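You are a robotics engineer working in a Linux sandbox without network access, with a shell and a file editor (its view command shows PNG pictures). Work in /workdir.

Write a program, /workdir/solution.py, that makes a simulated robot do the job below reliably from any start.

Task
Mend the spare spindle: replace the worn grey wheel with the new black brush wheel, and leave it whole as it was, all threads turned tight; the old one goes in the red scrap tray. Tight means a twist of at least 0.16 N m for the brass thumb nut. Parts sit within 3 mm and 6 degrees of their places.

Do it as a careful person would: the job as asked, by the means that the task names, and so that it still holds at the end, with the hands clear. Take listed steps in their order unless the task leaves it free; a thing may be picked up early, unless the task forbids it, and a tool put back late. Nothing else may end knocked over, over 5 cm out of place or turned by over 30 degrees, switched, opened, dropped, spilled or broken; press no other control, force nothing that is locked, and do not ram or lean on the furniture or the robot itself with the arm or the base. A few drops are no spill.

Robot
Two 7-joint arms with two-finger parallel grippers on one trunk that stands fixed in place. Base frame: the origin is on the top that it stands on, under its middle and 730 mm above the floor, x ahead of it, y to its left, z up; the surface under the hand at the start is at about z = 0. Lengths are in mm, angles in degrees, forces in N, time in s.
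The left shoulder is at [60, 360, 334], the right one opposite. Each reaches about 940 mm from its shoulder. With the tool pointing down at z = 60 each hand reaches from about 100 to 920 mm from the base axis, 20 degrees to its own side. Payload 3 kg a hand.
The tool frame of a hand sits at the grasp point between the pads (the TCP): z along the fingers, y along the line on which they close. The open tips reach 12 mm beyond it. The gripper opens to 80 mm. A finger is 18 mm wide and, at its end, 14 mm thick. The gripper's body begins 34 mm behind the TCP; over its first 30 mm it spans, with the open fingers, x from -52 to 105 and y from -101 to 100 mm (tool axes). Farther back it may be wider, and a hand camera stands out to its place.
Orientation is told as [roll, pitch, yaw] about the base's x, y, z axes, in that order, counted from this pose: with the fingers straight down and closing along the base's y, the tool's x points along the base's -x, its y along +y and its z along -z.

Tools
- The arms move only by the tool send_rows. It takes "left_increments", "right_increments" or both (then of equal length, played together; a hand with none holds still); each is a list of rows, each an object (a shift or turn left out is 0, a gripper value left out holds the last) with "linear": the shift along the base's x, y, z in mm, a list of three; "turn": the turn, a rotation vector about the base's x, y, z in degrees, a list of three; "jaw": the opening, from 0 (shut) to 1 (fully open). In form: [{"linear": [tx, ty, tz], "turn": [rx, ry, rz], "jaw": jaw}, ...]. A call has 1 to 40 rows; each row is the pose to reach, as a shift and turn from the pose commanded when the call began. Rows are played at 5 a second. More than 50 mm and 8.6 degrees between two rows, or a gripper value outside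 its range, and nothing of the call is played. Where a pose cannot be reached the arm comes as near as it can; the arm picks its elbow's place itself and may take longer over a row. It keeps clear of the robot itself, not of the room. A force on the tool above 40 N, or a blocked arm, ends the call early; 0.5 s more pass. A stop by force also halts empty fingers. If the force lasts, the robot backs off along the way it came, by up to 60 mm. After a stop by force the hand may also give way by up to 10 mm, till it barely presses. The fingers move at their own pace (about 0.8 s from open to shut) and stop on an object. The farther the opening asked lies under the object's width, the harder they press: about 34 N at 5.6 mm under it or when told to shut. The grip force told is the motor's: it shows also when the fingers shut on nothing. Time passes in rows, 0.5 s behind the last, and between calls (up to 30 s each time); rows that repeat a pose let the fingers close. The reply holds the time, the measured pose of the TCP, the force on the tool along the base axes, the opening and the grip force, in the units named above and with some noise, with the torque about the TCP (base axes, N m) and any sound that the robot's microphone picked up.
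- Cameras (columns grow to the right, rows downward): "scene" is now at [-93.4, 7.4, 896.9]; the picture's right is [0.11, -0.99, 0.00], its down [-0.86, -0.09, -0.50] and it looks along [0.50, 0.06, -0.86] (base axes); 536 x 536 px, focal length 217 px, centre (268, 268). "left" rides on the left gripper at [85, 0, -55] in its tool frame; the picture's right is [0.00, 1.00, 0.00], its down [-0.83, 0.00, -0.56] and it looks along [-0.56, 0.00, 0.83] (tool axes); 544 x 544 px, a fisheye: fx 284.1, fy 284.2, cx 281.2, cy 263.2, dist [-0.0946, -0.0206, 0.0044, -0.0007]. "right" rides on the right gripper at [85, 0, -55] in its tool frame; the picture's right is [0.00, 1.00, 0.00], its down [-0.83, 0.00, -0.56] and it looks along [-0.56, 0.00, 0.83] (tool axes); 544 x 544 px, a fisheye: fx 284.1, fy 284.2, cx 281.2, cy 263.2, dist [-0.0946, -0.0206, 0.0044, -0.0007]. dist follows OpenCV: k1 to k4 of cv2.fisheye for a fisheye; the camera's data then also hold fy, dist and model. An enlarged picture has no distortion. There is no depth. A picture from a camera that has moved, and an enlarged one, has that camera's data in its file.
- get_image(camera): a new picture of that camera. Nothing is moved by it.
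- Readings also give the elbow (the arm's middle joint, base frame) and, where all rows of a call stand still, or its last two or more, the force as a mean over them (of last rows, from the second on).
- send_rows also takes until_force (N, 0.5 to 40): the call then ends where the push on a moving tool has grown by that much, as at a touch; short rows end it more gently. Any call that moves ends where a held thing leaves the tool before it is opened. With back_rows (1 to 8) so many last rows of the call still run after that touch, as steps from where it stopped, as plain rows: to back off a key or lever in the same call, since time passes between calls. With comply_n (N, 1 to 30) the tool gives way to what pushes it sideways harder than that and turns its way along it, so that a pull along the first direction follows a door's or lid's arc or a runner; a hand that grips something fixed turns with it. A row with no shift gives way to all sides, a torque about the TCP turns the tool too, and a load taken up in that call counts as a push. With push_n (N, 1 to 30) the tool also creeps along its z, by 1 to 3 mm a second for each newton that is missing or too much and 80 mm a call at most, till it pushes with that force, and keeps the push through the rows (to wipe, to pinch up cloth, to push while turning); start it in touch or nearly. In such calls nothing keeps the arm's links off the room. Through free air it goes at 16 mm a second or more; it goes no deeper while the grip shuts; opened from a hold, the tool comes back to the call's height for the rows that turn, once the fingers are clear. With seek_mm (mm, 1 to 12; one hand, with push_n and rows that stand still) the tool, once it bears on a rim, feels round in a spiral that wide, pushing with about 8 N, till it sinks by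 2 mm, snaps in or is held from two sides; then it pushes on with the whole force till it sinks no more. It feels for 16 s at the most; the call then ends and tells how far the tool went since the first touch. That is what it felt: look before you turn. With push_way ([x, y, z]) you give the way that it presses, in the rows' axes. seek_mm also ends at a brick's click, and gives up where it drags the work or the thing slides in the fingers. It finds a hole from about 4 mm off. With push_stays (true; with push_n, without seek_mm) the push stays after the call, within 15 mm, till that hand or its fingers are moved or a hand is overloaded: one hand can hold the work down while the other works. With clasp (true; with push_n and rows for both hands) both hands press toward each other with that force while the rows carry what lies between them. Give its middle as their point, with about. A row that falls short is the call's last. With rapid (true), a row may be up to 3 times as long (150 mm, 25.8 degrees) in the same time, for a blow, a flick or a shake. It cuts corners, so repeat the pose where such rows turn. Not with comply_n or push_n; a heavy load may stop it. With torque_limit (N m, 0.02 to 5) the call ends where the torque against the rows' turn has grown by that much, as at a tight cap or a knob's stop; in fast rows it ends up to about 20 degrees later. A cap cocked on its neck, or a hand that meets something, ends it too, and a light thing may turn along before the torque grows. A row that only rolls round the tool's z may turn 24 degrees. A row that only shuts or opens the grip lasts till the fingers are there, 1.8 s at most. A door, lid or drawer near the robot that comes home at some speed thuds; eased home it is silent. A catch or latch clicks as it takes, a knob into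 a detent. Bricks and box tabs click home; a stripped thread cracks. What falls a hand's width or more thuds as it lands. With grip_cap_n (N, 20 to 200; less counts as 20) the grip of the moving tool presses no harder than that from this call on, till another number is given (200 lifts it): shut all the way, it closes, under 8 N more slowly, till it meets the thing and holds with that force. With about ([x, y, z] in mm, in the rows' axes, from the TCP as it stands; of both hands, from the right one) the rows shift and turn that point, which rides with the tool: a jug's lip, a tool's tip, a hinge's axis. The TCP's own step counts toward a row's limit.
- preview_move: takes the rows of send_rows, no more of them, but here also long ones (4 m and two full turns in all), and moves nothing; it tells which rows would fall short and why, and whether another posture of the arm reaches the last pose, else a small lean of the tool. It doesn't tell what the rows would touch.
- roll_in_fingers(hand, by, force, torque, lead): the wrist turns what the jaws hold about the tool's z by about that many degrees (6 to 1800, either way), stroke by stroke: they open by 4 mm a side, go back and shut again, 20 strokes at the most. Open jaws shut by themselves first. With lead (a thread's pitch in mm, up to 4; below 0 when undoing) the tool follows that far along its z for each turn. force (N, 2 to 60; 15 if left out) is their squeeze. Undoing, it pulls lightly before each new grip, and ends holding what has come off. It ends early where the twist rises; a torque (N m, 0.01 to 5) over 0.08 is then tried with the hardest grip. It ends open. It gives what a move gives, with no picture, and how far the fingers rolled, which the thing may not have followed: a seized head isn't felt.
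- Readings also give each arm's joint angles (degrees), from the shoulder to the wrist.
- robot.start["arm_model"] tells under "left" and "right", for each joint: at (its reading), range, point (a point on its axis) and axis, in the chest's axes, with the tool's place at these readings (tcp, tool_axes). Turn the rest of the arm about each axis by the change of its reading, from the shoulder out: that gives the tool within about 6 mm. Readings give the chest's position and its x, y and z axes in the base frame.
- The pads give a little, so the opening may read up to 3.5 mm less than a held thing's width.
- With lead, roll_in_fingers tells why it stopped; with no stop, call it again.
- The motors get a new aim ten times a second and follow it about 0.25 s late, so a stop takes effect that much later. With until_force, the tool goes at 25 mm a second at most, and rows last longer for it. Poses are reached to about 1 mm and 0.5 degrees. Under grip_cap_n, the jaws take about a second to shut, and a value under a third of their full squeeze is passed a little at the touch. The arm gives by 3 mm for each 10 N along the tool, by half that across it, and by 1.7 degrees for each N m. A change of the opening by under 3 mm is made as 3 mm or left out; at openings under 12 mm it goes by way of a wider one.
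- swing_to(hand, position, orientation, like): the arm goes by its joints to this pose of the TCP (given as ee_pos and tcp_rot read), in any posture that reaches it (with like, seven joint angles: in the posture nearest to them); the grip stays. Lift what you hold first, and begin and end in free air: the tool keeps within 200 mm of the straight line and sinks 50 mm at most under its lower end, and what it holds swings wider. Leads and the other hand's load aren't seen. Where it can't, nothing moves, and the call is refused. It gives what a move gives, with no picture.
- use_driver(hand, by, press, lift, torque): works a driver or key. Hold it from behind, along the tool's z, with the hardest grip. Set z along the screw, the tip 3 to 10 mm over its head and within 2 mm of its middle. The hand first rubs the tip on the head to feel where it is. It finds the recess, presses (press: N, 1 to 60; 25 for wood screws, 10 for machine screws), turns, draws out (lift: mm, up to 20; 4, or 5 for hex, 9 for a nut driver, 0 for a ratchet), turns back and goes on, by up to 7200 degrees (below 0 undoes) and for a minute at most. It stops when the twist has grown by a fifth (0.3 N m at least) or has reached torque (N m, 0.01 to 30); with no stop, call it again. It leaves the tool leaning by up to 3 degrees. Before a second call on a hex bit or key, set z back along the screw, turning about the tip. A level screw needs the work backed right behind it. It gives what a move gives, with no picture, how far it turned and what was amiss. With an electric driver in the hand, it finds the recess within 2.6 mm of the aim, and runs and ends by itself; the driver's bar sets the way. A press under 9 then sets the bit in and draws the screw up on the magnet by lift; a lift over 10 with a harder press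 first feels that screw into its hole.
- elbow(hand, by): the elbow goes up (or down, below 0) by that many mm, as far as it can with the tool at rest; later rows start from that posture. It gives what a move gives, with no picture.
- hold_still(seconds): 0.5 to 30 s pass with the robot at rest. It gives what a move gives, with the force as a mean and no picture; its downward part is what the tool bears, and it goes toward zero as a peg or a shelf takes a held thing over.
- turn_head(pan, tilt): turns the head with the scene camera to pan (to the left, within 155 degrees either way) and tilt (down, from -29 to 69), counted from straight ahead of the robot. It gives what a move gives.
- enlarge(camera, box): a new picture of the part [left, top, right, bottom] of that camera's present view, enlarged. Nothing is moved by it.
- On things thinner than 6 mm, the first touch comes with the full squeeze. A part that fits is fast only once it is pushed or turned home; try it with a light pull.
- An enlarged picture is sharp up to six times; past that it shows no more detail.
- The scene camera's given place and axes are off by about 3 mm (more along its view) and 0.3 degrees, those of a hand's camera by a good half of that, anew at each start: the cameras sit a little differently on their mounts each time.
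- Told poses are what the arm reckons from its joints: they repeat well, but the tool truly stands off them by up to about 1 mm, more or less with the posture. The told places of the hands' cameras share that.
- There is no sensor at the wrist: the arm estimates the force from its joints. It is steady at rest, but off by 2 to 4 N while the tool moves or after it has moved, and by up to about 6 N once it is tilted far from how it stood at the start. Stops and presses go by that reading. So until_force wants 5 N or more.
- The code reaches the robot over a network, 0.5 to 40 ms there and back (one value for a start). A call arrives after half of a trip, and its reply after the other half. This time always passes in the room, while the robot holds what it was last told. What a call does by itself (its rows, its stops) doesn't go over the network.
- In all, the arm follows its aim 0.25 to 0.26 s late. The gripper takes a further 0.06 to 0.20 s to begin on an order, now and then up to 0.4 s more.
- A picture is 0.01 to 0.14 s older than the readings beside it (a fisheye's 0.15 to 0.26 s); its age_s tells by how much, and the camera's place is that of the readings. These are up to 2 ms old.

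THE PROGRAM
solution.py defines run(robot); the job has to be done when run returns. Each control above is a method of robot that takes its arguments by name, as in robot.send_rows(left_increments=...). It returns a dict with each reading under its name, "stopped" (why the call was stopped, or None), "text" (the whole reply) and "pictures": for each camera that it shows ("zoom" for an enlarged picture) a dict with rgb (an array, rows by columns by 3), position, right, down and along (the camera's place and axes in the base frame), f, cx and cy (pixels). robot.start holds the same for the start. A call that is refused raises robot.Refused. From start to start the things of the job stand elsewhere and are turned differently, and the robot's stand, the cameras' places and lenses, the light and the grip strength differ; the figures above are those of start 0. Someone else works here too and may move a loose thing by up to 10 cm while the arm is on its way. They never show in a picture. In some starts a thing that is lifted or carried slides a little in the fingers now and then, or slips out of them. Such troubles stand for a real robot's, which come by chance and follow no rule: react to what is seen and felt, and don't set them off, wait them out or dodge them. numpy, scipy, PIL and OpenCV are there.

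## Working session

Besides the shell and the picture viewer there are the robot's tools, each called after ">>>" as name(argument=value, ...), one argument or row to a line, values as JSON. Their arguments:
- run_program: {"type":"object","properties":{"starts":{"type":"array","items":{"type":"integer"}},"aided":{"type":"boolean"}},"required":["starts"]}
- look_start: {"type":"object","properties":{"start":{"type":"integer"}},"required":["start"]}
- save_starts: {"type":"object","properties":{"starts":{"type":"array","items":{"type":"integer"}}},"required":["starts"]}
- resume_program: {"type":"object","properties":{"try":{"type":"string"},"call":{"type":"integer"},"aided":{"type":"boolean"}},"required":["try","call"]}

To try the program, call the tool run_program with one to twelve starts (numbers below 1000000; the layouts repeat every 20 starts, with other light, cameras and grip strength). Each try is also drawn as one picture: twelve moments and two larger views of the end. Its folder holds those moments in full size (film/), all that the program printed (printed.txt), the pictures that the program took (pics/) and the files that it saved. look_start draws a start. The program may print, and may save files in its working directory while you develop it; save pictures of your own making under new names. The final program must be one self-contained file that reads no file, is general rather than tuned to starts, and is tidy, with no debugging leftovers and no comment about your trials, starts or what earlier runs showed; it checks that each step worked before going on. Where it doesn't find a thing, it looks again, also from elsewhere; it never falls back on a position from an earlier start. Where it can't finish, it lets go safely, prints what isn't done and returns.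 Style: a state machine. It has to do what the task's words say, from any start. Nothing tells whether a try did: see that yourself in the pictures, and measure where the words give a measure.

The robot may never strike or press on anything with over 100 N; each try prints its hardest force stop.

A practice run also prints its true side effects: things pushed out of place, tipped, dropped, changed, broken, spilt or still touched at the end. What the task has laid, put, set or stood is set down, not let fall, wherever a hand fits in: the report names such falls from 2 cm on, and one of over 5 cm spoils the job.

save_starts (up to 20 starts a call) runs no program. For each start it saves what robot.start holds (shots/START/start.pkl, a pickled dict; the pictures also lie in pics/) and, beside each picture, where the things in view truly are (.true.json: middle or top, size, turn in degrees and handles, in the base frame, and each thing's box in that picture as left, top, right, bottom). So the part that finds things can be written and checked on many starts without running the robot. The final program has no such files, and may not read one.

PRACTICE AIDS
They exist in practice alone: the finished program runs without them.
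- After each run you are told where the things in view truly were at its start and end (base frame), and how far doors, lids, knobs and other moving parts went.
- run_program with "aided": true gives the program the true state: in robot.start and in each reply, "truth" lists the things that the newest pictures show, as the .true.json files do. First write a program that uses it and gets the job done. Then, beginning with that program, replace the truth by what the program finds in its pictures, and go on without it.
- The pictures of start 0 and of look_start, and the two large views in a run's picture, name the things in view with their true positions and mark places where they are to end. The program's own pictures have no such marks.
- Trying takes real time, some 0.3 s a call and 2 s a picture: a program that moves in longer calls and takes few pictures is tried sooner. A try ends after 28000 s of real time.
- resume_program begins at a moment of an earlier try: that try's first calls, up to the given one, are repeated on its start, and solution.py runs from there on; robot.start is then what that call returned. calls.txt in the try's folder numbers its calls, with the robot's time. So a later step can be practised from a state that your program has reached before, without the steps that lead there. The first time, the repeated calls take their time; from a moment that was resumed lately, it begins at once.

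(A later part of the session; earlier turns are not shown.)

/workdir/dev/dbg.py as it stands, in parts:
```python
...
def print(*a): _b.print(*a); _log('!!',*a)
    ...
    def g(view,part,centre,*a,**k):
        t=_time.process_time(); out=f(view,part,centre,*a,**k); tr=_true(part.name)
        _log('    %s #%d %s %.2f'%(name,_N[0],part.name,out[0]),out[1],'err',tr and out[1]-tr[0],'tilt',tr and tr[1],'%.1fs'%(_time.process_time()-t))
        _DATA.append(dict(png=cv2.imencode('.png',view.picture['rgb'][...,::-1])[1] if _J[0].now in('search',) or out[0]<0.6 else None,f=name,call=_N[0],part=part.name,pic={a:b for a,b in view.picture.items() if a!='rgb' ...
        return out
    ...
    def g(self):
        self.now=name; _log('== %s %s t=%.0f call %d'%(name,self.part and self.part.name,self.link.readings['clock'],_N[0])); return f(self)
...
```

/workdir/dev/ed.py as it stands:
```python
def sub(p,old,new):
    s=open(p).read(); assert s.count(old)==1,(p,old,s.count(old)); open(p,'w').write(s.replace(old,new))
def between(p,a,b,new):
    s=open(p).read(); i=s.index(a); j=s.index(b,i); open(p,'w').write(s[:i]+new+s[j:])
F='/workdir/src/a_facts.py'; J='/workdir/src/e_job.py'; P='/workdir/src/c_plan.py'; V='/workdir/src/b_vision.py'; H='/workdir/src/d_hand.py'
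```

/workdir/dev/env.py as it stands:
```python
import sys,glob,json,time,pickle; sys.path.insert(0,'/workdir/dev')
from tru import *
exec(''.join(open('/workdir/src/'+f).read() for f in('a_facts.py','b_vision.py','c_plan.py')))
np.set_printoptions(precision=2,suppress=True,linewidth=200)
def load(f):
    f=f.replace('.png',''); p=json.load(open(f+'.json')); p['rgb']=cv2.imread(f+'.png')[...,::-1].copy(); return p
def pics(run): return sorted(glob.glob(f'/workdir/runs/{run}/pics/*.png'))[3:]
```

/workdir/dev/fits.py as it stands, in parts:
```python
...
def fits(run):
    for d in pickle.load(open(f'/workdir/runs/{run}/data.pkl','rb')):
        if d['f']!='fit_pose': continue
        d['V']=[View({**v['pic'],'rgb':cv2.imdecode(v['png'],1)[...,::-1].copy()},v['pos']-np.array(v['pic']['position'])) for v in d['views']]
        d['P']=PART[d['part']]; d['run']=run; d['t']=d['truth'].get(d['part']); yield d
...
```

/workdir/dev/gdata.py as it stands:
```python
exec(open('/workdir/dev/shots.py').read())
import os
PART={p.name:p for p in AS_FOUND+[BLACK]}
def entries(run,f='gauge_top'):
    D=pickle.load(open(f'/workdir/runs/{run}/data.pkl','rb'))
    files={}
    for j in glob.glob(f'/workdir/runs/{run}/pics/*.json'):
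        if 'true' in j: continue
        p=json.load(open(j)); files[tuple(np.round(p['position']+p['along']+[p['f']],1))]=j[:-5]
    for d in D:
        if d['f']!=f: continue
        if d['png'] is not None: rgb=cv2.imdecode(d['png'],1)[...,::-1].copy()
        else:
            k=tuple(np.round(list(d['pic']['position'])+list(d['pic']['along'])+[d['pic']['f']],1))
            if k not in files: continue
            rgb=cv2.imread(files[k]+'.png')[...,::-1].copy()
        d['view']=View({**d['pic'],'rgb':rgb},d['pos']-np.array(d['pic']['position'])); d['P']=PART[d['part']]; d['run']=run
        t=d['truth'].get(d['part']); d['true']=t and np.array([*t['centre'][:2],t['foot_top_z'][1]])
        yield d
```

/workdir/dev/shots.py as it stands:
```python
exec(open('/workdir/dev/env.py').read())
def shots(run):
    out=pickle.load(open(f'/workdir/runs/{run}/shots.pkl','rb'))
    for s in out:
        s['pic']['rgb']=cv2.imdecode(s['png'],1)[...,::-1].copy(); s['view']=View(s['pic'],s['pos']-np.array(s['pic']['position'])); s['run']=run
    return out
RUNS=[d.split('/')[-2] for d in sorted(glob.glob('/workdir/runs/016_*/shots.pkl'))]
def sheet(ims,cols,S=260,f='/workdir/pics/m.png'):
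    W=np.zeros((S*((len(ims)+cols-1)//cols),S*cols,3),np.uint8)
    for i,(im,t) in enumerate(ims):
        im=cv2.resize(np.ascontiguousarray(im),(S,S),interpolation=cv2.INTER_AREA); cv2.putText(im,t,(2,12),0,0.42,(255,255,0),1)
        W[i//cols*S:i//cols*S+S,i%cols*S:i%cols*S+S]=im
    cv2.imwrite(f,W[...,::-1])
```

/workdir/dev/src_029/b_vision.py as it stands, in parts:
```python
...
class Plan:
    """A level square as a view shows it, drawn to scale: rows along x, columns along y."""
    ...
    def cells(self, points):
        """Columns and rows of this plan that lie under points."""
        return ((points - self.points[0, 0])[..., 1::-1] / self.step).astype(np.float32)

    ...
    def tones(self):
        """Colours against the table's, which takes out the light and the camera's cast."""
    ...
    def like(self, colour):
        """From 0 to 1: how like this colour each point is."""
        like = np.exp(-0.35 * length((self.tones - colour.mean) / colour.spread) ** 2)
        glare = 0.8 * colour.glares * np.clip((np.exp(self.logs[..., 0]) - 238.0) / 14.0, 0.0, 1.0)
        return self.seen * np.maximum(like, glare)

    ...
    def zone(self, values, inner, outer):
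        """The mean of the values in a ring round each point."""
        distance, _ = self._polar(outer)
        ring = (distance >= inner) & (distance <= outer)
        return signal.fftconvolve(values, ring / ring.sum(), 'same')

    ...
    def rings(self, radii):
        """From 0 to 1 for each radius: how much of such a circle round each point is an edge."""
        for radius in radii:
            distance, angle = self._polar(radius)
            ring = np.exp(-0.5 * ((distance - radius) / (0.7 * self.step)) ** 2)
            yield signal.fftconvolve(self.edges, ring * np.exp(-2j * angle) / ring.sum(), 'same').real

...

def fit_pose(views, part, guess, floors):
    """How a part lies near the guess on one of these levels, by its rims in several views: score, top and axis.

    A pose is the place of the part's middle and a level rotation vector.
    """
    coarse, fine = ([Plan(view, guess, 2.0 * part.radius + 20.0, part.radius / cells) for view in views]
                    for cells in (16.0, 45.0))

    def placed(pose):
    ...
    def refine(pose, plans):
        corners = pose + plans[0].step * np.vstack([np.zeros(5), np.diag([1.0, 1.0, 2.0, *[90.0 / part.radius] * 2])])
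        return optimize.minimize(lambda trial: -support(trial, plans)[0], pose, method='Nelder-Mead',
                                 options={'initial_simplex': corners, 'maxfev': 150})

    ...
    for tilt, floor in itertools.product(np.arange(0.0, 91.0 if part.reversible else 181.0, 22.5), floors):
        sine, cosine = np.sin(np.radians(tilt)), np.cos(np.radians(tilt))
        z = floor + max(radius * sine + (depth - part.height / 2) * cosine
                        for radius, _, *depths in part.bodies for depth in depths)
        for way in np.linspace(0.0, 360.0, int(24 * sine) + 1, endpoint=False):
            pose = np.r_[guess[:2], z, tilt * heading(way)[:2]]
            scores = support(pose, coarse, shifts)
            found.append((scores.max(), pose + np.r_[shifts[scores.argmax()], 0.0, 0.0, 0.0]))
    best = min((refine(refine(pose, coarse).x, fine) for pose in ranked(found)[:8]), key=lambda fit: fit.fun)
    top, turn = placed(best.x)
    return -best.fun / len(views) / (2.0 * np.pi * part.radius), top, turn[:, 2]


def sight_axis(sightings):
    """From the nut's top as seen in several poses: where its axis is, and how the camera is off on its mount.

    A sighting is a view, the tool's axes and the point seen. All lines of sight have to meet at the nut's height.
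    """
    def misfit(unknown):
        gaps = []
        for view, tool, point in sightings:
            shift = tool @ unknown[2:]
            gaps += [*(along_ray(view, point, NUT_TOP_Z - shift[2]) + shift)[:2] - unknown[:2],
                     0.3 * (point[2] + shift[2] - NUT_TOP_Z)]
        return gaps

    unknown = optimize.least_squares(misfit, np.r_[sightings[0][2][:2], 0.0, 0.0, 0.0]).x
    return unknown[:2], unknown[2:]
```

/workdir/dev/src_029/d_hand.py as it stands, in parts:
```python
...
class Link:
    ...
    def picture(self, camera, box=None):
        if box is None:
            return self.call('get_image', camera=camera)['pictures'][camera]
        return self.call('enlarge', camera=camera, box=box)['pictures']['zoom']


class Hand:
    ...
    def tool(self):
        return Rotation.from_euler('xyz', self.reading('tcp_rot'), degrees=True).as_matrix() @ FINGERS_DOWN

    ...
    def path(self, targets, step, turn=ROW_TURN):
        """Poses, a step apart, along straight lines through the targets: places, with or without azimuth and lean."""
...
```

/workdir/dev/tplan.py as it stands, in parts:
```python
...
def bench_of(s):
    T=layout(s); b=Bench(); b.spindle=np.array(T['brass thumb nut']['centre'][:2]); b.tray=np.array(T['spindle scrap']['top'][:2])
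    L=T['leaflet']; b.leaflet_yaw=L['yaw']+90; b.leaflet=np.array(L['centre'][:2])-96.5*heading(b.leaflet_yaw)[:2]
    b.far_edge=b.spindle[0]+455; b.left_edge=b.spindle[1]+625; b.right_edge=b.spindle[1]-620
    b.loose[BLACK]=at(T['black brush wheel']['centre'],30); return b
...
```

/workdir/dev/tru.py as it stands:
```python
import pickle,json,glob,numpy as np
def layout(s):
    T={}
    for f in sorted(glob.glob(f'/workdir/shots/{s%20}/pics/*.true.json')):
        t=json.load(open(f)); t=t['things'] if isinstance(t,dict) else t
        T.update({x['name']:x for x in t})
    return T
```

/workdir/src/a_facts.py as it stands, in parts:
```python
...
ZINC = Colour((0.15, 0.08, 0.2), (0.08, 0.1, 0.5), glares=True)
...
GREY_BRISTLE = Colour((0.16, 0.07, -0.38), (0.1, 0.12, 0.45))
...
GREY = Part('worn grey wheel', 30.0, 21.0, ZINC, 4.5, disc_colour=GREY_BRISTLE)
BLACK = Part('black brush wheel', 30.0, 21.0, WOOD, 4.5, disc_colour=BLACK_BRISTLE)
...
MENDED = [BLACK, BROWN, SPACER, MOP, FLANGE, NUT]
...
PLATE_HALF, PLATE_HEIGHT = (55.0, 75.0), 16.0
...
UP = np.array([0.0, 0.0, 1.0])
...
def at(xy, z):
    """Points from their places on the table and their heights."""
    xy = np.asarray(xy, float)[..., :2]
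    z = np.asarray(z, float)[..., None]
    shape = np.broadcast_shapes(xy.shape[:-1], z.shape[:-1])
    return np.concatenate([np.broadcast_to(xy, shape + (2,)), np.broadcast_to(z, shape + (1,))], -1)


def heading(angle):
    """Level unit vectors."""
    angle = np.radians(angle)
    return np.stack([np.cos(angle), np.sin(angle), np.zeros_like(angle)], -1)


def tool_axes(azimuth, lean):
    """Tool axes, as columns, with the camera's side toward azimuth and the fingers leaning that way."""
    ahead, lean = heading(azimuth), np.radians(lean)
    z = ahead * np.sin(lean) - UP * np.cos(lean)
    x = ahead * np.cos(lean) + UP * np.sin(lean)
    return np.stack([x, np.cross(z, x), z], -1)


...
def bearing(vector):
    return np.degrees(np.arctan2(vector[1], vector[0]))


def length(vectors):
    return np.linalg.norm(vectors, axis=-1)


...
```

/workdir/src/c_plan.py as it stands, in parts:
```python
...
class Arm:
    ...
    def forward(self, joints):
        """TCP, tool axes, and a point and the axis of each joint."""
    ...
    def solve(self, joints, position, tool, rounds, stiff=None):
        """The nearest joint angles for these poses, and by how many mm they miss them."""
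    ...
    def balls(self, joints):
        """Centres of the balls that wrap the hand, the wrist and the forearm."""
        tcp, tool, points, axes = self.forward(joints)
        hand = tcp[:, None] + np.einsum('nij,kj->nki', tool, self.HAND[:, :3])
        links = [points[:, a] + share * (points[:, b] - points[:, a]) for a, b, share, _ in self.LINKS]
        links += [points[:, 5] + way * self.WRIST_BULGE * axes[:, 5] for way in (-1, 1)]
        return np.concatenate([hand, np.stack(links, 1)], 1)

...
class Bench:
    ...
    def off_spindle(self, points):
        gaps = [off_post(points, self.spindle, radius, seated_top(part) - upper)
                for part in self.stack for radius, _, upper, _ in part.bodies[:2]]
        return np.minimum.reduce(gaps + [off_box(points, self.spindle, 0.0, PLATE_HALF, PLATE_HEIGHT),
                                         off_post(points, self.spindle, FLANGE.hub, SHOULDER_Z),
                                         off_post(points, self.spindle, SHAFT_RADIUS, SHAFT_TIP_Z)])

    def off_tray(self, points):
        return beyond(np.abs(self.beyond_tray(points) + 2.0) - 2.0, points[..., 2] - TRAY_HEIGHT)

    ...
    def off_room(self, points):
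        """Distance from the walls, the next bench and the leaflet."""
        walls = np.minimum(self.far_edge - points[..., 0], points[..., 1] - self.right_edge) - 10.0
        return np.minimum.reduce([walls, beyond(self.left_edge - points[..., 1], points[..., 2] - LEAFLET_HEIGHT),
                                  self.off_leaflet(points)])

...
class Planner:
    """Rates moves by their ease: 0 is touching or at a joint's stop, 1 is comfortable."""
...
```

```bash
cd /workdir && cat > dev/t252.py <<'E'
import sys; sys.path.insert(0,'/workdir/dev')
from tplan import *
np.set_printoptions(precision=1)
s=252%20
st=pickle.load(open(f'/workdir/shots/{s}/start.pkl','rb')); b=bench_of(s); P=Planner(st,b); A=P.arms['left']
del b.loose[BLACK]; b.stack=MENDED[:4]; b.loose[GREY]=at(b.tray,34)
q=np.array([[48,-11,3,131,-20,102,-25.]]); tcp,tool,_,_=A.forward(q); az=bearing(np.cross(UP,tool[0][:,1])); print(tcp,az)
T=tool_axes(round(az,-1),47.)
for z in np.r_[300,260,220,180,140,100,80,61,50,41,30,17]:
    q,miss=A.solve(q,np.array([[324.5,152,z]]),T[None],6)
    B=A.balls(q)[0]; g=b.off_spindle(B)-A.radii; i=g.argmin()
    ring=np.vstack([at(b.spindle,h)+r*heading(np.arange(0,360,5.)) for r,h in((49,116),(49,134),(6,166),(21,146),(49,88))]); loc=(ring-[324.5,152,z])@T
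    d=(cdist(ring,B)-A.radii).min(1); k=d.argmin()
    print(z,q[0].round(),'ball',i,'gap %.1f'%g[i],'nearest pt tool',loc[k],ring[k], 'room %.0f'%(b.off_room(B)-A.radii).min(), 'tray %.0f'%(b.off_tray(B)-A.radii).min())
print(A.forward(q)[2][0]-[324.5,152,17]); print((A.forward(q)[2][0]-[324.5,152,17])@T)
E
python3 dev/t252.py; ls runs/033_start252/film
```

```text
[[325.5 152.7 339.2]] 100.90986329533771
300 [ 48.  -8.   3. 134. -20.  97. -23.] ball 4 gap 162.9 nearest pt tool [-182.4 -111.1    0.9] [236.6  10.8 166. ] room 139 tray 281
260 [ 48.  -5.   3. 137. -21.  91. -21.] ball 4 gap 128.0 nearest pt tool [-153.2 -111.1  -26.4] [236.6  10.8 166. ] room 121 tray 244
220 [ 48.  -1.   3. 139. -21.  85. -19.] ball 4 gap 96.2 nearest pt tool [-123.9 -111.1  -53.7] [236.6  10.8 166. ] room 103 tray 208
180 [ 48.   4.   3. 140. -22.  80. -17.] ball 4 gap 64.9 nearest pt tool [-91.5 -93.  -30.7] [247.7  52.3 134. ] room 85 tray 173
140 [ 47.   9.   2. 140. -23.  75. -15.] ball 4 gap 31.8 nearest pt tool [-62.2 -93.  -57.9] [247.7  52.3 134. ] room 67 tray 141
100 [ 47.  15.   2. 140. -24.  69. -13.] ball 4 gap 11.4 nearest pt tool [-33.  -93.  -85.2] [247.7  52.3 134. ] room 49 tray 114
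80 [ 47.  18.   2. 139. -25.  67. -12.] ball 4 gap 10.7 nearest pt tool [-31.5 -93.  -86.6] [247.7  52.3 116. ] room 40 tray 103
61 [ 47.  21.   2. 139. -25.  65. -11.] ball 4 gap 10.7 nearest pt tool [-17.6 -93.  -99.5] [247.7  52.3 116. ] room 31 tray 95
50 [ 47.  23.   1. 138. -26.  64. -10.] ball 4 gap 10.7 nearest pt tool [-30.1 -93.  -87.9] [247.7  52.3  88. ] room 26 tray 92
41 [ 47.  25.   1. 138. -26.  63. -10.] ball 4 gap 10.7 nearest pt tool [-23.5 -93.  -94.1] [247.7  52.3  88. ] room 22 tray 90
30 [ 47.  27.   1. 137. -26.  62.  -9.] ball 4 gap 10.7 nearest pt tool [ -15.4  -93.  -101.6] [247.7  52.3  88. ] room 17 tray 89
17 [ 47.  29.   1. 136. -27.  60.  -9.] ball 4 gap 10.7 nearest pt tool [  23.2 -108.8 -193.6] [239.2   9.2 166. ] room 11 tray 89
[[-264.3  207.9  317.2]
 [-264.3  207.9  317.2]
 [-161.6   96.1  594.4]
 [-113.6   41.8  554.7]
 [   3.1  -92.9  204.8]
 [   3.1  -92.9  204.8]
 [  12.7  -72.    68.2]]
[[ 402.9 -224.2  -33. ]
 [ 402.9 -224.2  -33. ]
 [ 518.4 -142.5 -315.7]
 [ 447.3 -104.6 -333.8]
 [  87.   -13.1 -207. ]
 [  87.   -13.1 -207. ]
 [  -0.     0.  -100. ]]
00_0s.png
01_36s.png
02_76s.png
03_117s.png
04_165s.png
05_235s.png
06_373s.png
07_516s.png
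08_661s.png
09_773s.png
10_903s.png
11_1055s.png
```

```bash
cd /workdir && awk '/forced slip brass/,/== finish/' runs/033_start241/log.txt | grep -E '^(==|!!)|spot_p.* (0\.[4-9]|1\.)[0-9]* \[' | cut -c1-150 | head -50; grep -B6 -A3 'forced slip brass' runs/033_start241/log.txt | cut -c1-200
```

```text
!! park: forced slip brass thumb nut r 333 z 59
== recover brass thumb nut t=143 call 94
!! TRUTH brass thumb nut [525.0, 210.0, 18.0] tilt 90 [-2.0, 38.0] hand [534.6 224.8 220.3]
== search brass thumb nut t=146 call 98
    spot_part #101 brass thumb nut 0.73 [524.9 208.6  17. ] err [ -0.1  -1.4 -21. ] tilt 90 0.0s
    spot_part #101 brass thumb nut 0.71 [520.6 209.3  33. ] err [-4.4 -0.7 -5. ] tilt 90 0.0s
== examine brass thumb nut t=150 call 101
    spot_patch #108 brass thumb nut 1.00 [526.1 212.2   8.8] err [  1.1   2.2 -29.2] tilt 90 0.2s
!! fit_pose #118 brass thumb nut 0.31 [523.5 204.9   7.8] tilt 8 bearing 143 true ([525.0, 210.0, 18.0], 90)
!! examine: that is not the brass thumb nut
== recover brass thumb nut t=163 call 118
!! TRUTH brass thumb nut [525.0, 210.0, 18.0] tilt 90 [-2.0, 38.0] hand [405.7 291.3 219.6]
== search brass thumb nut t=167 call 120
    spot_patch #132 brass thumb nut 0.83 [542.4 208.4   8.8] err [ 17.4  -1.6 -29.2] tilt 90 1.7s
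== examine brass thumb nut t=177 call 132
!! fit_pose #147 brass thumb nut 0.26 [524.9 207.6  18.5] tilt 178 bearing -19 true ([525.0, 210.0, 18.0], 90)
!! examine: that is not the brass thumb nut
== recover brass thumb nut t=193 call 147
!! TRUTH brass thumb nut [525.0, 210.0, 18.0] tilt 90 [-2.0, 38.0] hand [422.4 207.2 219.7]
== search brass thumb nut t=197 call 149
    spot_patch #164 brass thumb nut 0.45 [527.9 217.5   8.8] err [  2.9   7.5 -29.2] tilt 90 0.9s
    spot_patch #165 brass thumb nut 0.81 [534.1 233.4   8.8] err [  9.1  23.4 -29.2] tilt 90 1.2s
== examine brass thumb nut t=207 call 165
!! fit_pose #180 brass thumb nut 0.27 [525.6 207.3   8.5] tilt 8 bearing 147 true ([525.0, 210.0, 18.0], 90)
!! examine: that is not the brass thumb nut
== recover brass thumb nut t=232 call 180
!! TRUTH brass thumb nut [525.0, 210.0, 18.0] tilt 90 [-2.0, 38.0] hand [414.3 232.5 219.7]
== search brass thumb nut t=236 call 182
!! search: the brass thumb nut is not seen
== recover brass thumb nut t=354 call 274
!! TRUTH brass thumb nut [525.0, 210.0, 18.0] tilt 90 [-2.0, 38.0] hand [289.4   7.  220. ]
== search brass thumb nut t=355 call 276
    spot_part #295 brass thumb nut 0.56 [527.5 206.7  17. ] err [  2.5  -3.3 -21. ] tilt 90 0.5s
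    spot_part #295 brass thumb nut 0.58 [516.5 203.2  33. ] err [-8.5 -6.8 -5. ] tilt 90 0.5s
== examine brass thumb nut t=372 call 295
    spot_patch #300 brass thumb nut 1.00 [520.3 207.9   8.8] err [ -4.7  -2.1 -29.2] tilt 90 0.2s
!! fit_pose #310 brass thumb nut 0.23 [524.2 208.2  17.4] tilt 173 bearing -128 true ([525.0, 210.0, 18.0], 90)
!! examine: that is not the brass thumb nut
== recover brass thumb nut t=387 call 310
!! TRUTH brass thumb nut [525.0, 210.0, 18.0] tilt 90 [-2.0, 38.0] hand [519.5  89.  219.7]
== search brass thumb nut t=391 call 312
    spot_patch #315 brass thumb nut 0.43 [488.1  81.3   8.8] err [ -36.9 -128.7  -29.2] tilt 90 0.3s
    spot_patch #324 brass thumb nut 0.95 [544.8 207.2   8.8] err [ 19.8  -2.8 -29.2] tilt 90 1.7s
== examine brass thumb nut t=403 call 324
!! fit_pose #339 brass thumb nut 0.30 [523.7 207.6  21.2] tilt 174 bearing -161 true ([525.0, 210.0, 18.0], 90)
!! examine: that is not the brass thumb nut
== recover brass thumb nut t=419 call 339
!! TRUTH brass thumb nut [525.0, 210.0, 18.0] tilt 90 [-2.0, 38.0] hand [624.2 245.7 219.4]
== search brass thumb nut t=423 call 341
    spot_patch #356 brass thumb nut 0.47 [526.4 217.8   8.8] err [  1.4   7.8 -29.2] tilt 90 0.9s
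  #90 136s send l {'until_force': 6.0} p [284.9, 4.3, 184.0] F [1.2, -0.9, -0.8] w 34.5 ff 32.9  
== lift_off brass thumb nut t=136 call 90
  #91 136s send l {'until_force': 14.0} p [284.6, 4.2, 185.9] F [0.4, -0.5, -1.5] w 34.5 ff 32.6  
== park brass thumb nut t=136 call 91
  #93 140s send l  p [535.2, 225.2, 219.8] F [1.1, 0.1, -1.3] w 34.5 ff 32.9  
  #94 143s send l  p [535.0, 225.4, 58.6] F [1.4, -0.9, -1.1] w 43.5 ff 0.1  
!! park: forced slip brass thumb nut r 333 z 59
== recover brass thumb nut t=143 call 94
  #95 144s send l  p [535.0, 224.9, 58.7] F [1.3, -0.9, -1.5] w 59.7 ff 0.0  
  #96 145s send l {'until_force': 14.0} p [534.7, 224.8, 74.7] F [2.1, -0.2, 0.1] w 59.7 ff 0.1  
```

```bash
cd /workdir && cat > dev/showfit.py <<'E'
import sys; sys.path.insert(0,'/workdir/dev')
from env import *
D=[d for d in pickle.load(open(f'/workdir/runs/{sys.argv[1]}/data.pkl','rb')) if d['f']=='fit_pose']
rows=[]
for k in map(int,sys.argv[2:]):
    d=D[k]; print(d['call'],d['part'],d['out'],d['guess'])
    rows.append(np.hstack([cv2.resize(cv2.imdecode(v['png'],1),(330,330)) for v in d['views']]))
cv2.imwrite('/workdir/pics/m.png',np.vstack(rows))
E
python3 dev/showfit.py 033_start241 0 1 2
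```

```text
118 brass thumb nut (np.float64(0.3145673249755776), array([522.52, 205.61,  16.21]), array([-0.11,  0.08,  0.99])) [526.09 212.17   8.78]
147 brass thumb nut (np.float64(0.2552812237518967), array([525.1 , 207.52,  10.04]), array([ 0.03, -0.01, -1.  ])) [542.4  208.4    8.78]
180 brass thumb nut (np.float64(0.26686793598386493), array([524.53, 207.93,  16.94]), array([-0.12,  0.08,  0.99])) [534.07 233.44   8.78]
```

View /workdir/pics/m.png

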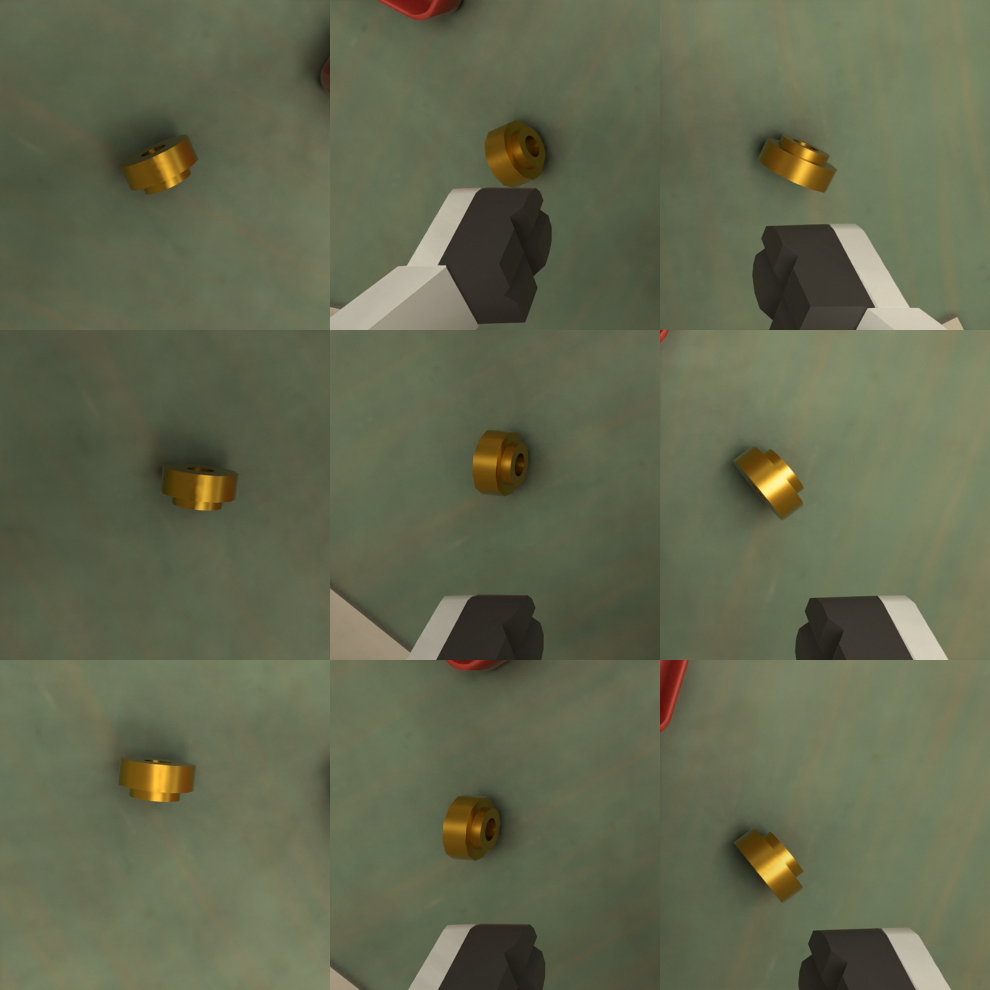

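```bash
cd /workdir && cat dev/tfit.py; cat dev/tfit.sh; cat dev/fits.py | head -30; python3 - <<'E'
import glob,pickle
n=0
for f in sorted(glob.glob('/workdir/runs/*/data.pkl')):
    try: D=pickle.load(open(f,'rb'))
    except Exception as e: continue
    k=sum(1 for d in D if isinstance(d,dict) and d.get('f')=='fit_pose'); n+=k
print(n)
E
```

```text
exec(open('/workdir/dev/fits.py').read())
cases=[]
for a in sys.argv[2:]:
    for run in sorted(glob.glob(f'/workdir/runs/{a}_start*')):
        run=run.split('/')[-1]
        if a=='016':
            S=[s for s in shots(run) if s['kind']=='hand' and s['half']==60]
            for n in dict.fromkeys(s['part'] for s in S):
                V=[s for s in S if s['part']==n]
                if len(V)==2: cases.append((run,PART[n],[s['view'] for s in V],V[0]['centre']+[6.,-5.,0],V[0]['truth'][n]))
        else:
            last=None
            for d in fits(run):
                k=(d['part'],d['t'] and tuple(d['t']['centre']))
                if k!=last or length(d['guess'][:2]-d['t']['centre'][:2])>40: cases.append((run,d['P'],d['V'],d['guess'],d['t']))
                last=k
k=int(sys.argv[1]); out=[]
for run,P,V,g,t in cases[k::2]:
    t0=time.time(); sc,top,ax=fit_pose(V,P,at(g,P.radius/2),(0.0,PLATE_HEIGHT)); tilt=np.degrees(np.arccos(ax[2])); tt=t['tilt']
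    if P.reversible: tilt,tt=min(tilt,180-tilt),min(tt,180-tt)
    e=top-ax*P.height/2-t['centre']; bad=abs(tilt-tt)>8 or length(e)>5
    print(P.name[-6:],run[-3:],'%.2f tilt %.0f/%.0f'%(sc,tilt,tt),e.round(1),'%.0fs'%(time.time()-t0),'BAD'*int(bad))
    if bad: out+=[(draw(v,P,top,ax),'%s %s %.2f'%(run[-2:],P.name[-6:],sc)) for v in V[:2]]
pickle.dump(out,open(f'/tmp/bad{k}.pkl','wb'))
cd /workdir; export OMP_NUM_THREADS=1 OPENBLAS_NUM_THREADS=1; (python3 dev/tfit.py 0 $@ > /tmp/p0.txt & python3 dev/tfit.py 1 $@ > /tmp/p1.txt; wait); cat /tmp/p0.txt /tmp/p1.txt | sort -k1,1 -k3,3n
python3 -c "
exec(open('/workdir/dev/shots.py').read())
ims=sum((pickle.load(open(f'/tmp/bad{k}.pkl','rb')) for k in(0,1)),[])
if ims: sheet(ims[:48],8,170)"
exec(open('/workdir/dev/gdata.py').read())
def fits(run):
    for d in pickle.load(open(f'/workdir/runs/{run}/data.pkl','rb')):
        if d['f']!='fit_pose': continue
        d['V']=[View({**v['pic'],'rgb':cv2.imdecode(v['png'],1)[...,::-1].copy()},v['pos']-np.array(v['pic']['position'])) for v in d['views']]
        d['P']=PART[d['part']]; d['run']=run; d['t']=d['truth'].get(d['part']); yield d
def draw(v,part,middle,axis):
    im=v.picture['rgb'].copy(); e=np.cross(axis,[1,0.1,0.05]); e/=length(e); f=np.cross(axis,e); a=np.radians(np.arange(0,360,10.))[:,None]
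    top=middle
    for r,_,*ds in part.bodies:
        for dd in ds: cv2.polylines(im,[v.pixels(top-dd*axis+r*(np.cos(a)*e+np.sin(a)*f)).astype(np.int32)],True,(255,0,255),1)
    return im
164
```

```bash
cd /workdir && cat dev/gdata.py | head -20; cat > dev/t241.py <<'E'
exec(open('/workdir/dev/fits.py').read())
src=open('/workdir/src/b_vision.py').read(); i=src.index('def fit_pose'); j=src.index('def sight_axis')
code=src[i:j].replace("    best = min(","    for sc,p in sorted(found,key=lambda e:-e[0])[:14]: print('%.0f'%sc,p,length(p[3:]).round())\n    for sc,p in sorted([f for f in found if abs(length(f[1][3:])-90)<1],key=lambda e:-e[0])[:3]: r=refine(refine(p,coarse).x,fine); print('edge %.0f'%sc,p,r.x,-r.fun/3/2/np.pi/part.radius)\n    best = min(")
exec(code)
for d in list(fits('033_start241'))[:2]:
    print(fit_pose(d['V'],d['P'],d['guess'],(0.0,PLATE_HEIGHT)))
E
python3 dev/t241.py
```

```text
exec(open('/workdir/dev/shots.py').read())
import os
PART={p.name:p for p in AS_FOUND+[BLACK]}
def entries(run,f='gauge_top'):
    D=pickle.load(open(f'/workdir/runs/{run}/data.pkl','rb'))
    files={}
    for j in glob.glob(f'/workdir/runs/{run}/pics/*.json'):
        if 'true' in j: continue
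        p=json.load(open(j)); files[tuple(np.round(p['position']+p['along']+[p['f']],1))]=j[:-5]
    for d in D:
        if d['f']!=f: continue
        if d['png'] is not None: rgb=cv2.imdecode(d['png'],1)[...,::-1].copy()
        else:
            k=tuple(np.round(list(d['pic']['position'])+list(d['pic']['along'])+[d['pic']['f']],1))
            if k not in files: continue
            rgb=cv2.imread(files[k]+'.png')[...,::-1].copy()
        d['view']=View({**d['pic'],'rgb':rgb},d['pos']-np.array(d['pic']['position'])); d['P']=PART[d['part']]; d['run']=run
        t=d['truth'].get(d['part']); d['true']=t and np.array([*t['centre'][:2],t['foot_top_z'][1]])
        yield d
225 [524.77 208.22  14.57 157.5    0.  ] 158.0
219 [524.77 206.9   14.57 127.42 -92.58] 158.0
207 [526.09 208.22  14.57 127.42  92.58] 158.0
193 [526.09 208.22   8.5  180.     0.  ] 180.0
184 [ 524.77  206.9    14.57   48.67 -149.79] 158.0
178 [523.46 205.59   8.5    0.     0.  ] 0.0
178 [523.46 206.9   12.45 -22.5    0.  ] 22.0
175 [524.77 206.9   12.45 -18.2  -13.23] 23.0
171 [522.14 209.54  18.42  99.77  90.95] 135.0
164 [523.46 205.59  12.45 -18.2   13.23] 22.0
162 [524.77 205.59  12.45  -6.95 -21.4 ] 22.0
162 [522.14 209.54  18.42  60.17 120.85] 135.0
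161 [522.14 206.9   14.57  48.67 149.79] 158.0
161 [526.09 209.54  17.55  78.87 -43.36] 90.0
edge 161 [526.09 209.54  17.55  78.87 -43.36] [526.11 210.87  18.58  78.14 -55.27] 0.7868108571672632
edge 151 [523.46 210.85  17.55  65.61 -61.61] [525.3  209.83  18.21  72.79 -53.64] 1.0027539539778847
edge 134 [520.82 205.59  17.55 -72.81  52.9 ] [523.75 207.44  18.32 -69.08  45.37] 0.5496030097194385
(np.float64(0.3145673249755776), array([522.52, 205.61,  16.21]), array([-0.11,  0.08,  0.99]))
192 [529.24 207.08   8.5  180.     0.  ] 180.0
171 [529.24 207.08  14.57 127.42  92.58] 158.0
167 [529.24 207.08  14.57  48.67 149.79] 158.0
155 [529.24 207.08  14.57 157.5    0.  ] 158.0
142 [529.24 207.08  12.45  -6.95 -21.4 ] 22.0
142 [ 529.24  205.77   14.57   48.67 -149.79] 158.0
133 [ 529.24  204.45   14.57  -48.67 -149.79] 158.0
128 [529.24 205.77  14.57 127.42 -92.58] 158.0
125 [529.24 205.77  12.45 -18.2  -13.23] 23.0
121 [529.24 207.08   8.5    0.     0.  ] 0.0
120 [529.24 208.4   14.88 -12.31 -43.28] 45.0
117 [529.24 207.08  14.88 -27.12 -35.91] 45.0
116 [529.24 208.4   14.57 -48.67 149.79] 158.0
114 [ 529.24  205.77   14.57 -127.42  -92.58] 158.0
edge 62 [529.24 205.77  17.55  78.87 -43.36] [525.63 209.71  19.18  74.18 -52.2 ] 0.9475816750708016
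edge 35 [529.24 204.45  17.55  65.61 -61.61] [525.63 209.71  19.21  74.18 -52.14] 0.9472403956158183
edge 17 [546.35 204.45  17.55   5.65  89.82] [550.86 199.65   1.11   5.44  85.92] -0.02497157678880518
(np.float64(0.2552812237518967), array([525.1 , 207.52,  10.04]), array([ 0.03, -0.01, -1.  ]))
```

```bash
cd /workdir && cat > dev/tfit2.py <<'E'
exec(open('/workdir/dev/fits.py').read())
src=open('/workdir/src/b_vision.py').read(); i=src.index('def fit_pose'); j=src.index('def sight_axis')
code=src[i:j]
a=code.index('    best = min('); 
code=code[:a]+'''    found.sort(key=lambda e:-e[0]); out=[]; cnt=Counter()
    for k,(sc,p) in enumerate(found):
        t=round(length(p[3:])); cnt[t]+=1
        if k<8 or cnt[t]<=3:
            r=refine(p,coarse); r2=refine(r.x,fine); out.append((k,t,cnt[t],-r.fun,-r2.fun/len(views)/(2*np.pi*part.radius),r2.x))
    return out
'''
exec(code)
k=int(sys.argv[1]); res=[]; cases=[]
for f in sorted(glob.glob('/workdir/runs/*/data.pkl')):
    run=f.split('/')[-2]
    try: cases+=list(fits(run))
    except Exception as e: pass
for d in cases[k::2]:
    t=d['t']; 
    if t is None: continue
    fl=(0.0,PLATE_HEIGHT) if d['guess'][2]<45 else (t['foot_top_z'][0],)
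    t0=time.time(); out=fit_pose(d['V'],d['P'],d['guess'],fl); res.append((d['run'],d['call'],d['part'],d['guess'],t,out,time.time()-t0))
pickle.dump(res,open(f'/tmp/fit{k}.pkl','wb'))
E
export OMP_NUM_THREADS=1 OPENBLAS_NUM_THREADS=1; time (python3 dev/tfit2.py 0 & python3 dev/tfit2.py 1; wait)
```

```text
Still running in the background as job /tmp/bash_jobs.1000/c691064309c8 (pid 10463).bash: 10468 Killed                     python3 dev/tfit2.py 1
```

```bash
cd /workdir && kill -- -$(cat /tmp/bash_jobs.1000/c691064309c8/pid); free -m | head -2; python3 - <<'E'
exec(open('dev/ed.py').read())
between('/workdir/dev/tfit2.py',"k=int(sys.argv[1]); res","    t=d['t']","""k=int(sys.argv[1]); res=[]
def cases():
    for f in sorted(glob.glob('/workdir/runs/*/data.pkl'))[k::2]:
        try: yield from fits(f.split('/')[-2])
        except Exception as e: print(f,e)
for d in cases():
""")
E
export OMP_NUM_THREADS=1 OPENBLAS_NUM_THREADS=1; time (python3 dev/tfit2.py 0 & python3 dev/tfit2.py 1; wait)
```

```text
               total        used        free      shared  buff/cache   available
Mem:            3984        2503        1559          13          92        1481
Still running in the background as job /tmp/bash_jobs.1000/82cf51b49655 (pid 10484).
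```

```bash
cd /workdir && free -m | head -2; ps aux --sort=-%mem | head -5 | cut -c1-150; grep -B5 -A12 'worn grey wheel is not where' runs/033_start254/log.txt | grep -E '^(==|!!)|spot_' | cut -c1-170
```

```text
               total        used        free      shared  buff/cache   available
Mem:            3984         471        3223          13         512        3512
USER       PID %CPU %MEM    VSZ   RSS TTY      STAT START   TIME COMMAND
root         1  0.4  0.3  66348 14168 ?        S<Ll 16:06   1:48 /process_api --firecracker-init --addr 0.0.0.0:2024 --max-ws-buffer-size 32768 --bloc
agent    10511  0.0  0.1   7112  4176 ?        R    22:52   0:00 ps aux --sort=-%mem
    spot_part #195 worn grey wheel 0.31 [321.1 283.4  30. ] err [ 0.1 -0.6 -4. ] tilt 0 0.0s
    spot_part #195 worn grey wheel 0.32 [321.1 283.4  34. ] err [ 0.1 -0.6  0. ] tilt 0 0.0s
!! scrap: the worn grey wheel is not where it was
== recover worn grey wheel t=289 call 195
!! TRUTH worn grey wheel [321.0, 284.0, 19.0] tilt 0 [4.0, 34.0] hand [323.3 284.5 220.3]
== search worn grey wheel t=290 call 197
    spot_part #200 worn grey wheel 0.59 [320.  284.3  30. ] err [-1.   0.3 -4. ] tilt 0 0.0s
    spot_part #200 worn grey wheel 0.56 [320.2 284.3  46. ] err [-0.8  0.3 12. ] tilt 0 0.1s
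== examine worn grey wheel t=294 call 200
    spot_tray #564 1.00 [323.6 283.4  25. ] 0.0 err [-1.4 -1.6]
    spot_part #566 worn grey wheel 0.19 [320.8 283.8  30. ] err [-0.2 -0.2 -4. ] tilt 0 0.2s
    spot_part #566 worn grey wheel 0.20 [320.1 283.8  34. ] err [-0.9 -0.2  0. ] tilt 0 0.2s
!! inspect: the worn grey wheel is not where it was
== recover brass thumb nut t=778 call 566
!! TRUTH brass thumb nut [235.0, -45.0, 164.0] tilt 0 [156.0, 173.0] hand [320.4 283.9 219.8]
== search worn grey wheel t=779 call 568
    spot_part #571 worn grey wheel 0.44 [320.5 283.8  30. ] err [-0.5 -0.2 -4. ] tilt 0 0.3s
    spot_part #571 worn grey wheel 0.25 [317.  284.5  46. ] err [-4.   0.5 12. ] tilt 0 0.3s
    spot_patch #571 worn grey wheel 0.34 [403.3 408.6  24.5] err [ 82.3 124.6  -9.5] tilt 0 0.4s
    spot_part #581 worn grey wheel 0.21 [194.7  13.7  30. ] err [-126.3 -270.3   -4. ] tilt 0 0.6s
    spot_part #581 worn grey wheel 0.21 [189.3  13.8  46. ] err [-131.7 -270.2   12. ] tilt 0 0.5s
```

```bash
cd /workdir && cat > dev/t254.py <<'E'
exec(open('/workdir/dev/gdata.py').read())
ims=[]
for d in entries('033_start254','spot_part'):
    if d['P'] is GREY and d['call'] in(195,200,566,571) and abs(d['centre'][2]-30)<1:
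        v=d['view']; plan=Plan(v,d['centre'],d['args'][0]+GREY.radius+25,0.7); c=plan.cells(d['true']).astype(int)[::-1]; 
        o,b=plan.rings((21,6.5)); z=lambda a,i,k: plan.zone(a,i,k)[c[0],c[1]]
        print(d['call'],'ring %.2f %.2f'%(o[c[0]-2:c[0]+3,c[1]-2:c[1]+3].max(),b[c[0]-2:c[0]+3,c[1]-2:c[1]+3].max()),'hub %.2f disc %.2f'%(z(plan.like(ZINC),8.5,19),z(plan.like(GREY_BRISTLE),29,42)),'hub tone',np.array([z(plan.tones[...,k],8.5,19) for k in range(3)]),'disc tone',np.array([z(plan.tones[...,k],29,42) for k in range(3)]))
        ims.append(cv2.resize(v.picture['rgb'][...,::-1],(260,260)))
cv2.imwrite('/workdir/pics/m.png',np.hstack(ims))
E
python3 dev/t254.py
```

```text
195 ring 0.40 0.97 hub 0.10 disc 0.45 hub tone [0.16 0.07 1.47] disc tone [ 0.19  0.06 -0.14]
200 ring 0.41 0.98 hub 0.65 disc 0.51 hub tone [0.17 0.07 0.72] disc tone [ 0.2   0.06 -0.43]
566 ring 0.48 0.99 hub 0.01 disc 0.73 hub tone [0.16 0.08 2.02] disc tone [ 0.18  0.07 -0.27]
571 ring 0.46 0.99 hub 0.17 disc 0.74 hub tone [0.17 0.08 1.36] disc tone [ 0.18  0.07 -0.35]
```

View /workdir/pics/m.png

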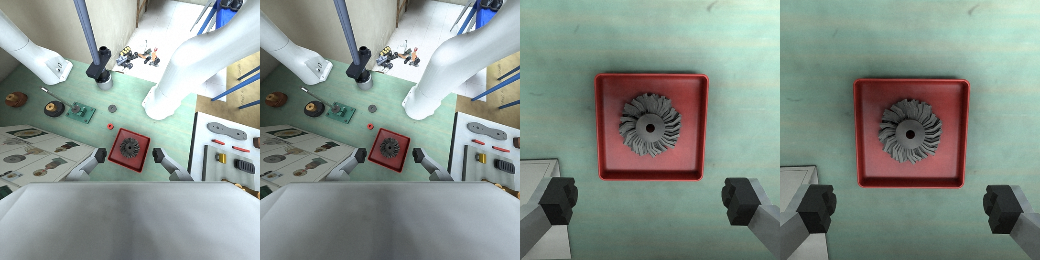

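```bash
cd /workdir && cat > dev/tfit3.py <<'E'
exec(open('/workdir/dev/gdata.py').read())
R=sum((pickle.load(open(f'/tmp/fit{k}.pkl','rb')) for k in(0,1)),[])
print(len(R),'mean time',np.mean([r[-1] for r in R]))
def ok(P,t,x):
    tilt=length(x[3:]); tilt=tilt if tilt<=180 else 360-tilt; tt=t['tilt']
    if P.reversible: tilt,tt=min(tilt,180-tilt),min(tt,180-tt)
    return abs(tilt-tt)<15 and length(x[:3]-t['centre'])<6
rules={'top8':lambda o:[e for e in o if e[0]<8],'c1':lambda o:[e for e in o if e[2]<=1],'c2':lambda o:[e for e in o if e[2]<=2],'c3':lambda o:[e for e in o if e[2]<=3],'top4+c1':lambda o:[e for e in o if e[2]<=1 or e[0]<4],'all':lambda o:o}
for n,f in rules.items():
    good=bad=miss=fp=0; L=[]
    for run,call,part,g,t,out,_ in R:
        P=PART[part]; e=max(f(out),key=lambda e:e[4]); near=length(g[:2]-t['centre'][:2])<max(25,P.radius)
        if not near: fp+=e[4]>0.55 and not ok(P,t,e[5]); continue
        if e[4]<0.55: miss+=1; L.append('m %s#%d %s %.2f'%(run[:3]+run[9:],call,part[-5:],e[4]))
        elif ok(P,t,e[5]): good+=1
        else: bad+=1; L.append('B %s#%d %s %.2f t%d/%d'%(run[:3]+run[9:],call,part[-5:],e[4],length(e[5][3:]),t['tilt']))
    print(n,'good',good,'bad',bad,'miss',miss,'fp',fp, L if n in('top8','c2','all') else '')
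E
python3 dev/tfit3.py
```

```text
164 mean time 6.269596669732071
top8 good 130 bad 10 miss 5 fp 7 ['B 01942#219 o mop 0.70 t90/90', 'B 01942#314 o mop 0.73 t90/90', 'B 02048#227 o mop 1.32 t178/180', 'B 02048#246 o mop 1.25 t179/180', 'B 029225#234 lange 0.89 t4/175', 'B 029225#403 lange 0.92 t5/175', 'B 029225#443 lange 0.90 t5/175', 'B 029225#483 lange 0.91 t5/175', 'B 029225#523 lange 0.90 t5/175', 'B 029229#118 b nut 0.67 t157/38', 'm 033241#118 b nut 0.31', 'm 033241#147 b nut 0.26', 'm 033241#310 b nut 0.23', 'm 033241#339 b nut 0.30', 'm 033241#371 b nut 0.30']
c1 good 136 bad 7 miss 2 fp 7 
c2 good 136 bad 9 miss 0 fp 7 ['B 01942#219 o mop 0.70 t90/90', 'B 01942#314 o mop 0.73 t90/90', 'B 02048#227 o mop 1.32 t178/180', 'B 02048#246 o mop 1.25 t180/180', 'B 029225#234 lange 0.89 t4/175', 'B 029225#403 lange 0.92 t5/175', 'B 029225#443 lange 0.90 t5/175', 'B 029225#483 lange 0.92 t5/175', 'B 029225#523 lange 0.90 t5/175']
c3 good 136 bad 9 miss 0 fp 7 
top4+c1 good 135 bad 9 miss 1 fp 7 
all good 136 bad 9 miss 0 fp 7 ['B 01942#219 o mop 0.70 t90/90', 'B 01942#314 o mop 0.73 t90/90', 'B 02048#227 o mop 1.32 t178/180', 'B 02048#246 o mop 1.25 t180/180', 'B 029225#234 lange 0.89 t4/175', 'B 029225#403 lange 0.92 t5/175', 'B 029225#443 lange 0.90 t5/175', 'B 029225#483 lange 0.92 t5/175', 'B 029225#523 lange 0.90 t5/175']
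```

```bash
cd /workdir && cat >> dev/tfit3.py <<'E'
for run,call,part,g,t,out,_ in R:
    P=PART[part]; e=max(rules['c2'](out),key=lambda e:e[4]); near=length(g[:2]-t['centre'][:2])<max(25,P.radius)
    if not near or (e[4]>0.55 and not ok(P,t,e[5])) or e[4]<0.7: print(run,call,part[-6:],'%.2f'%e[4],e[5][:3].round(),length(e[5][3:]).round(),t['centre'],t['tilt'])
E
python3 dev/tfit3.py | tail -n +8
```

```text
019_start41 175 flange 0.60 [ 16. 257.  36.] 67.0 [356.0, -123.0, 24.0] 90
029_start223 209 spacer 1.38 [324.  41.   7.] 1.0 [289.0, -64.0, 14.0] 155
029_start223 243  wheel 0.79 [263. -77.  49.] 54.0 [285.0, -145.0, 85.0] 0
029_start223 283  wheel 1.15 [218. 110.  11.] 3.0 [285.0, -145.0, 85.0] 0
029_start223 318  wheel 0.67 [312. -40.  21.] 11.0 [285.0, -145.0, 55.0] 0
029_start223 353  wheel 0.69 [570. 283.  11.] 4.0 [285.0, -145.0, 55.0] 0
029_start223 482  wheel 1.22 [ 326. -415.   15.] 2.0 [220.0, 110.0, 15.0] 0
033_start240 591 mb nut 0.02 [ 229. -129. -751.] 277.0 [-1485.0, 126.0, -721.0] 0
033_start240 705 mb nut 0.05 [ 172. -143. -611.] 90.0 [-1485.0, 126.0, -721.0] 0
033_start252 402 flange 0.40 [404. -54.  18.] 76.0 [248.0, -120.0, 5.0] 0
019_start42 219 co mop 0.70 [549. 325.  47.] 90.0 [550.0, 337.0, 47.0] 90
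019_start42 314 co mop 0.73 [548. 325.  47.] 90.0 [550.0, 337.0, 47.0] 90
020_start45 150 flange 0.64 [349. 101.  25.] 90.0 [350.0, 100.0, 24.0] 90
020_start45 302 spacer 0.65 [308. 106.  10.] 87.0 [308.0, 106.0, 15.0] 90
020_start45 321 spacer 0.70 [308. 106.  11.] 87.0 [308.0, 106.0, 15.0] 90
020_start45 340 spacer 0.66 [308. 105.  13.] 90.0 [308.0, 106.0, 15.0] 90
020_start45 359 spacer 0.62 [308. 105.  14.] 92.0 [308.0, 106.0, 15.0] 90
020_start45 378 spacer 0.65 [308. 106.  11.] 87.0 [308.0, 106.0, 15.0] 90
020_start45 416 spacer 0.67 [308. 105.  12.] 90.0 [308.0, 106.0, 15.0] 90
020_start45 435 spacer 0.69 [308. 105.  14.] 91.0 [308.0, 106.0, 15.0] 90
020_start48 227 co mop 1.32 [229.  93.   7.] 179.0 [230.0, 94.0, 15.0] 180
020_start48 246 co mop 1.25 [229.  93.   8.] 181.0 [230.0, 94.0, 15.0] 180
028_start214 139 flange 0.37 [396.  21.  26.] 84.0 [310.0, 167.0, 5.0] 180
029_start221 137 flange 0.30 [419.  -5.  24.] 80.0 [505.0, 116.0, 5.0] 0
029_start221 159 flange 0.35 [443. -65.  14.] 71.0 [505.0, 116.0, 5.0] 0
029_start221 188 flange 0.51 [450. -67.  29.] 91.0 [505.0, 116.0, 5.0] 0
029_start221 210 flange 0.21 [ 446. -100.   23.] 75.0 [505.0, 116.0, 5.0] 0
029_start221 232 flange 0.25 [ 500. -155.   23.] 90.0 [505.0, 116.0, 5.0] 0
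029_start225 234 flange 0.89 [398.   7.  13.] 5.0 [400.0, 8.0, 7.0] 175
029_start225 403 flange 0.92 [398.   7.  13.] 5.0 [400.0, 8.0, 7.0] 175
029_start225 443 flange 0.90 [398.   7.  14.] 5.0 [400.0, 8.0, 7.0] 175
029_start225 483 flange 0.92 [398.   7.  14.] 5.0 [400.0, 8.0, 7.0] 175
029_start225 523 flange 0.90 [398.   7.  13.] 5.0 [400.0, 8.0, 7.0] 175
029_start229 565 co mop 0.11 [301. -92.  32.] 105.0 [289.0, 132.0, 15.0] 180
029_start238 178 spacer 0.01 [207.  40.  28.] 74.0 [215.0, -5.0, 96.0] 0
029_start238 368  wheel 0.59 [252.  53.  22.] 14.0 [251.0, 54.0, 23.0] 10
029_start238 408  wheel 0.64 [ 431. -526.   13.] 1.0 [431.0, -526.0, 15.0] 0
033_start241 180 mb nut 0.27 [526. 207.   9.] 8.0 [525.0, 210.0, 18.0] 90
033_start254 219  wheel 0.64 [319. 284.  14.] 2.0 [321.0, 284.0, 19.0] 0
033_start254 598  wheel 0.67 [320. 284.  14.] 2.0 [321.0, 284.0, 19.0] 0
```

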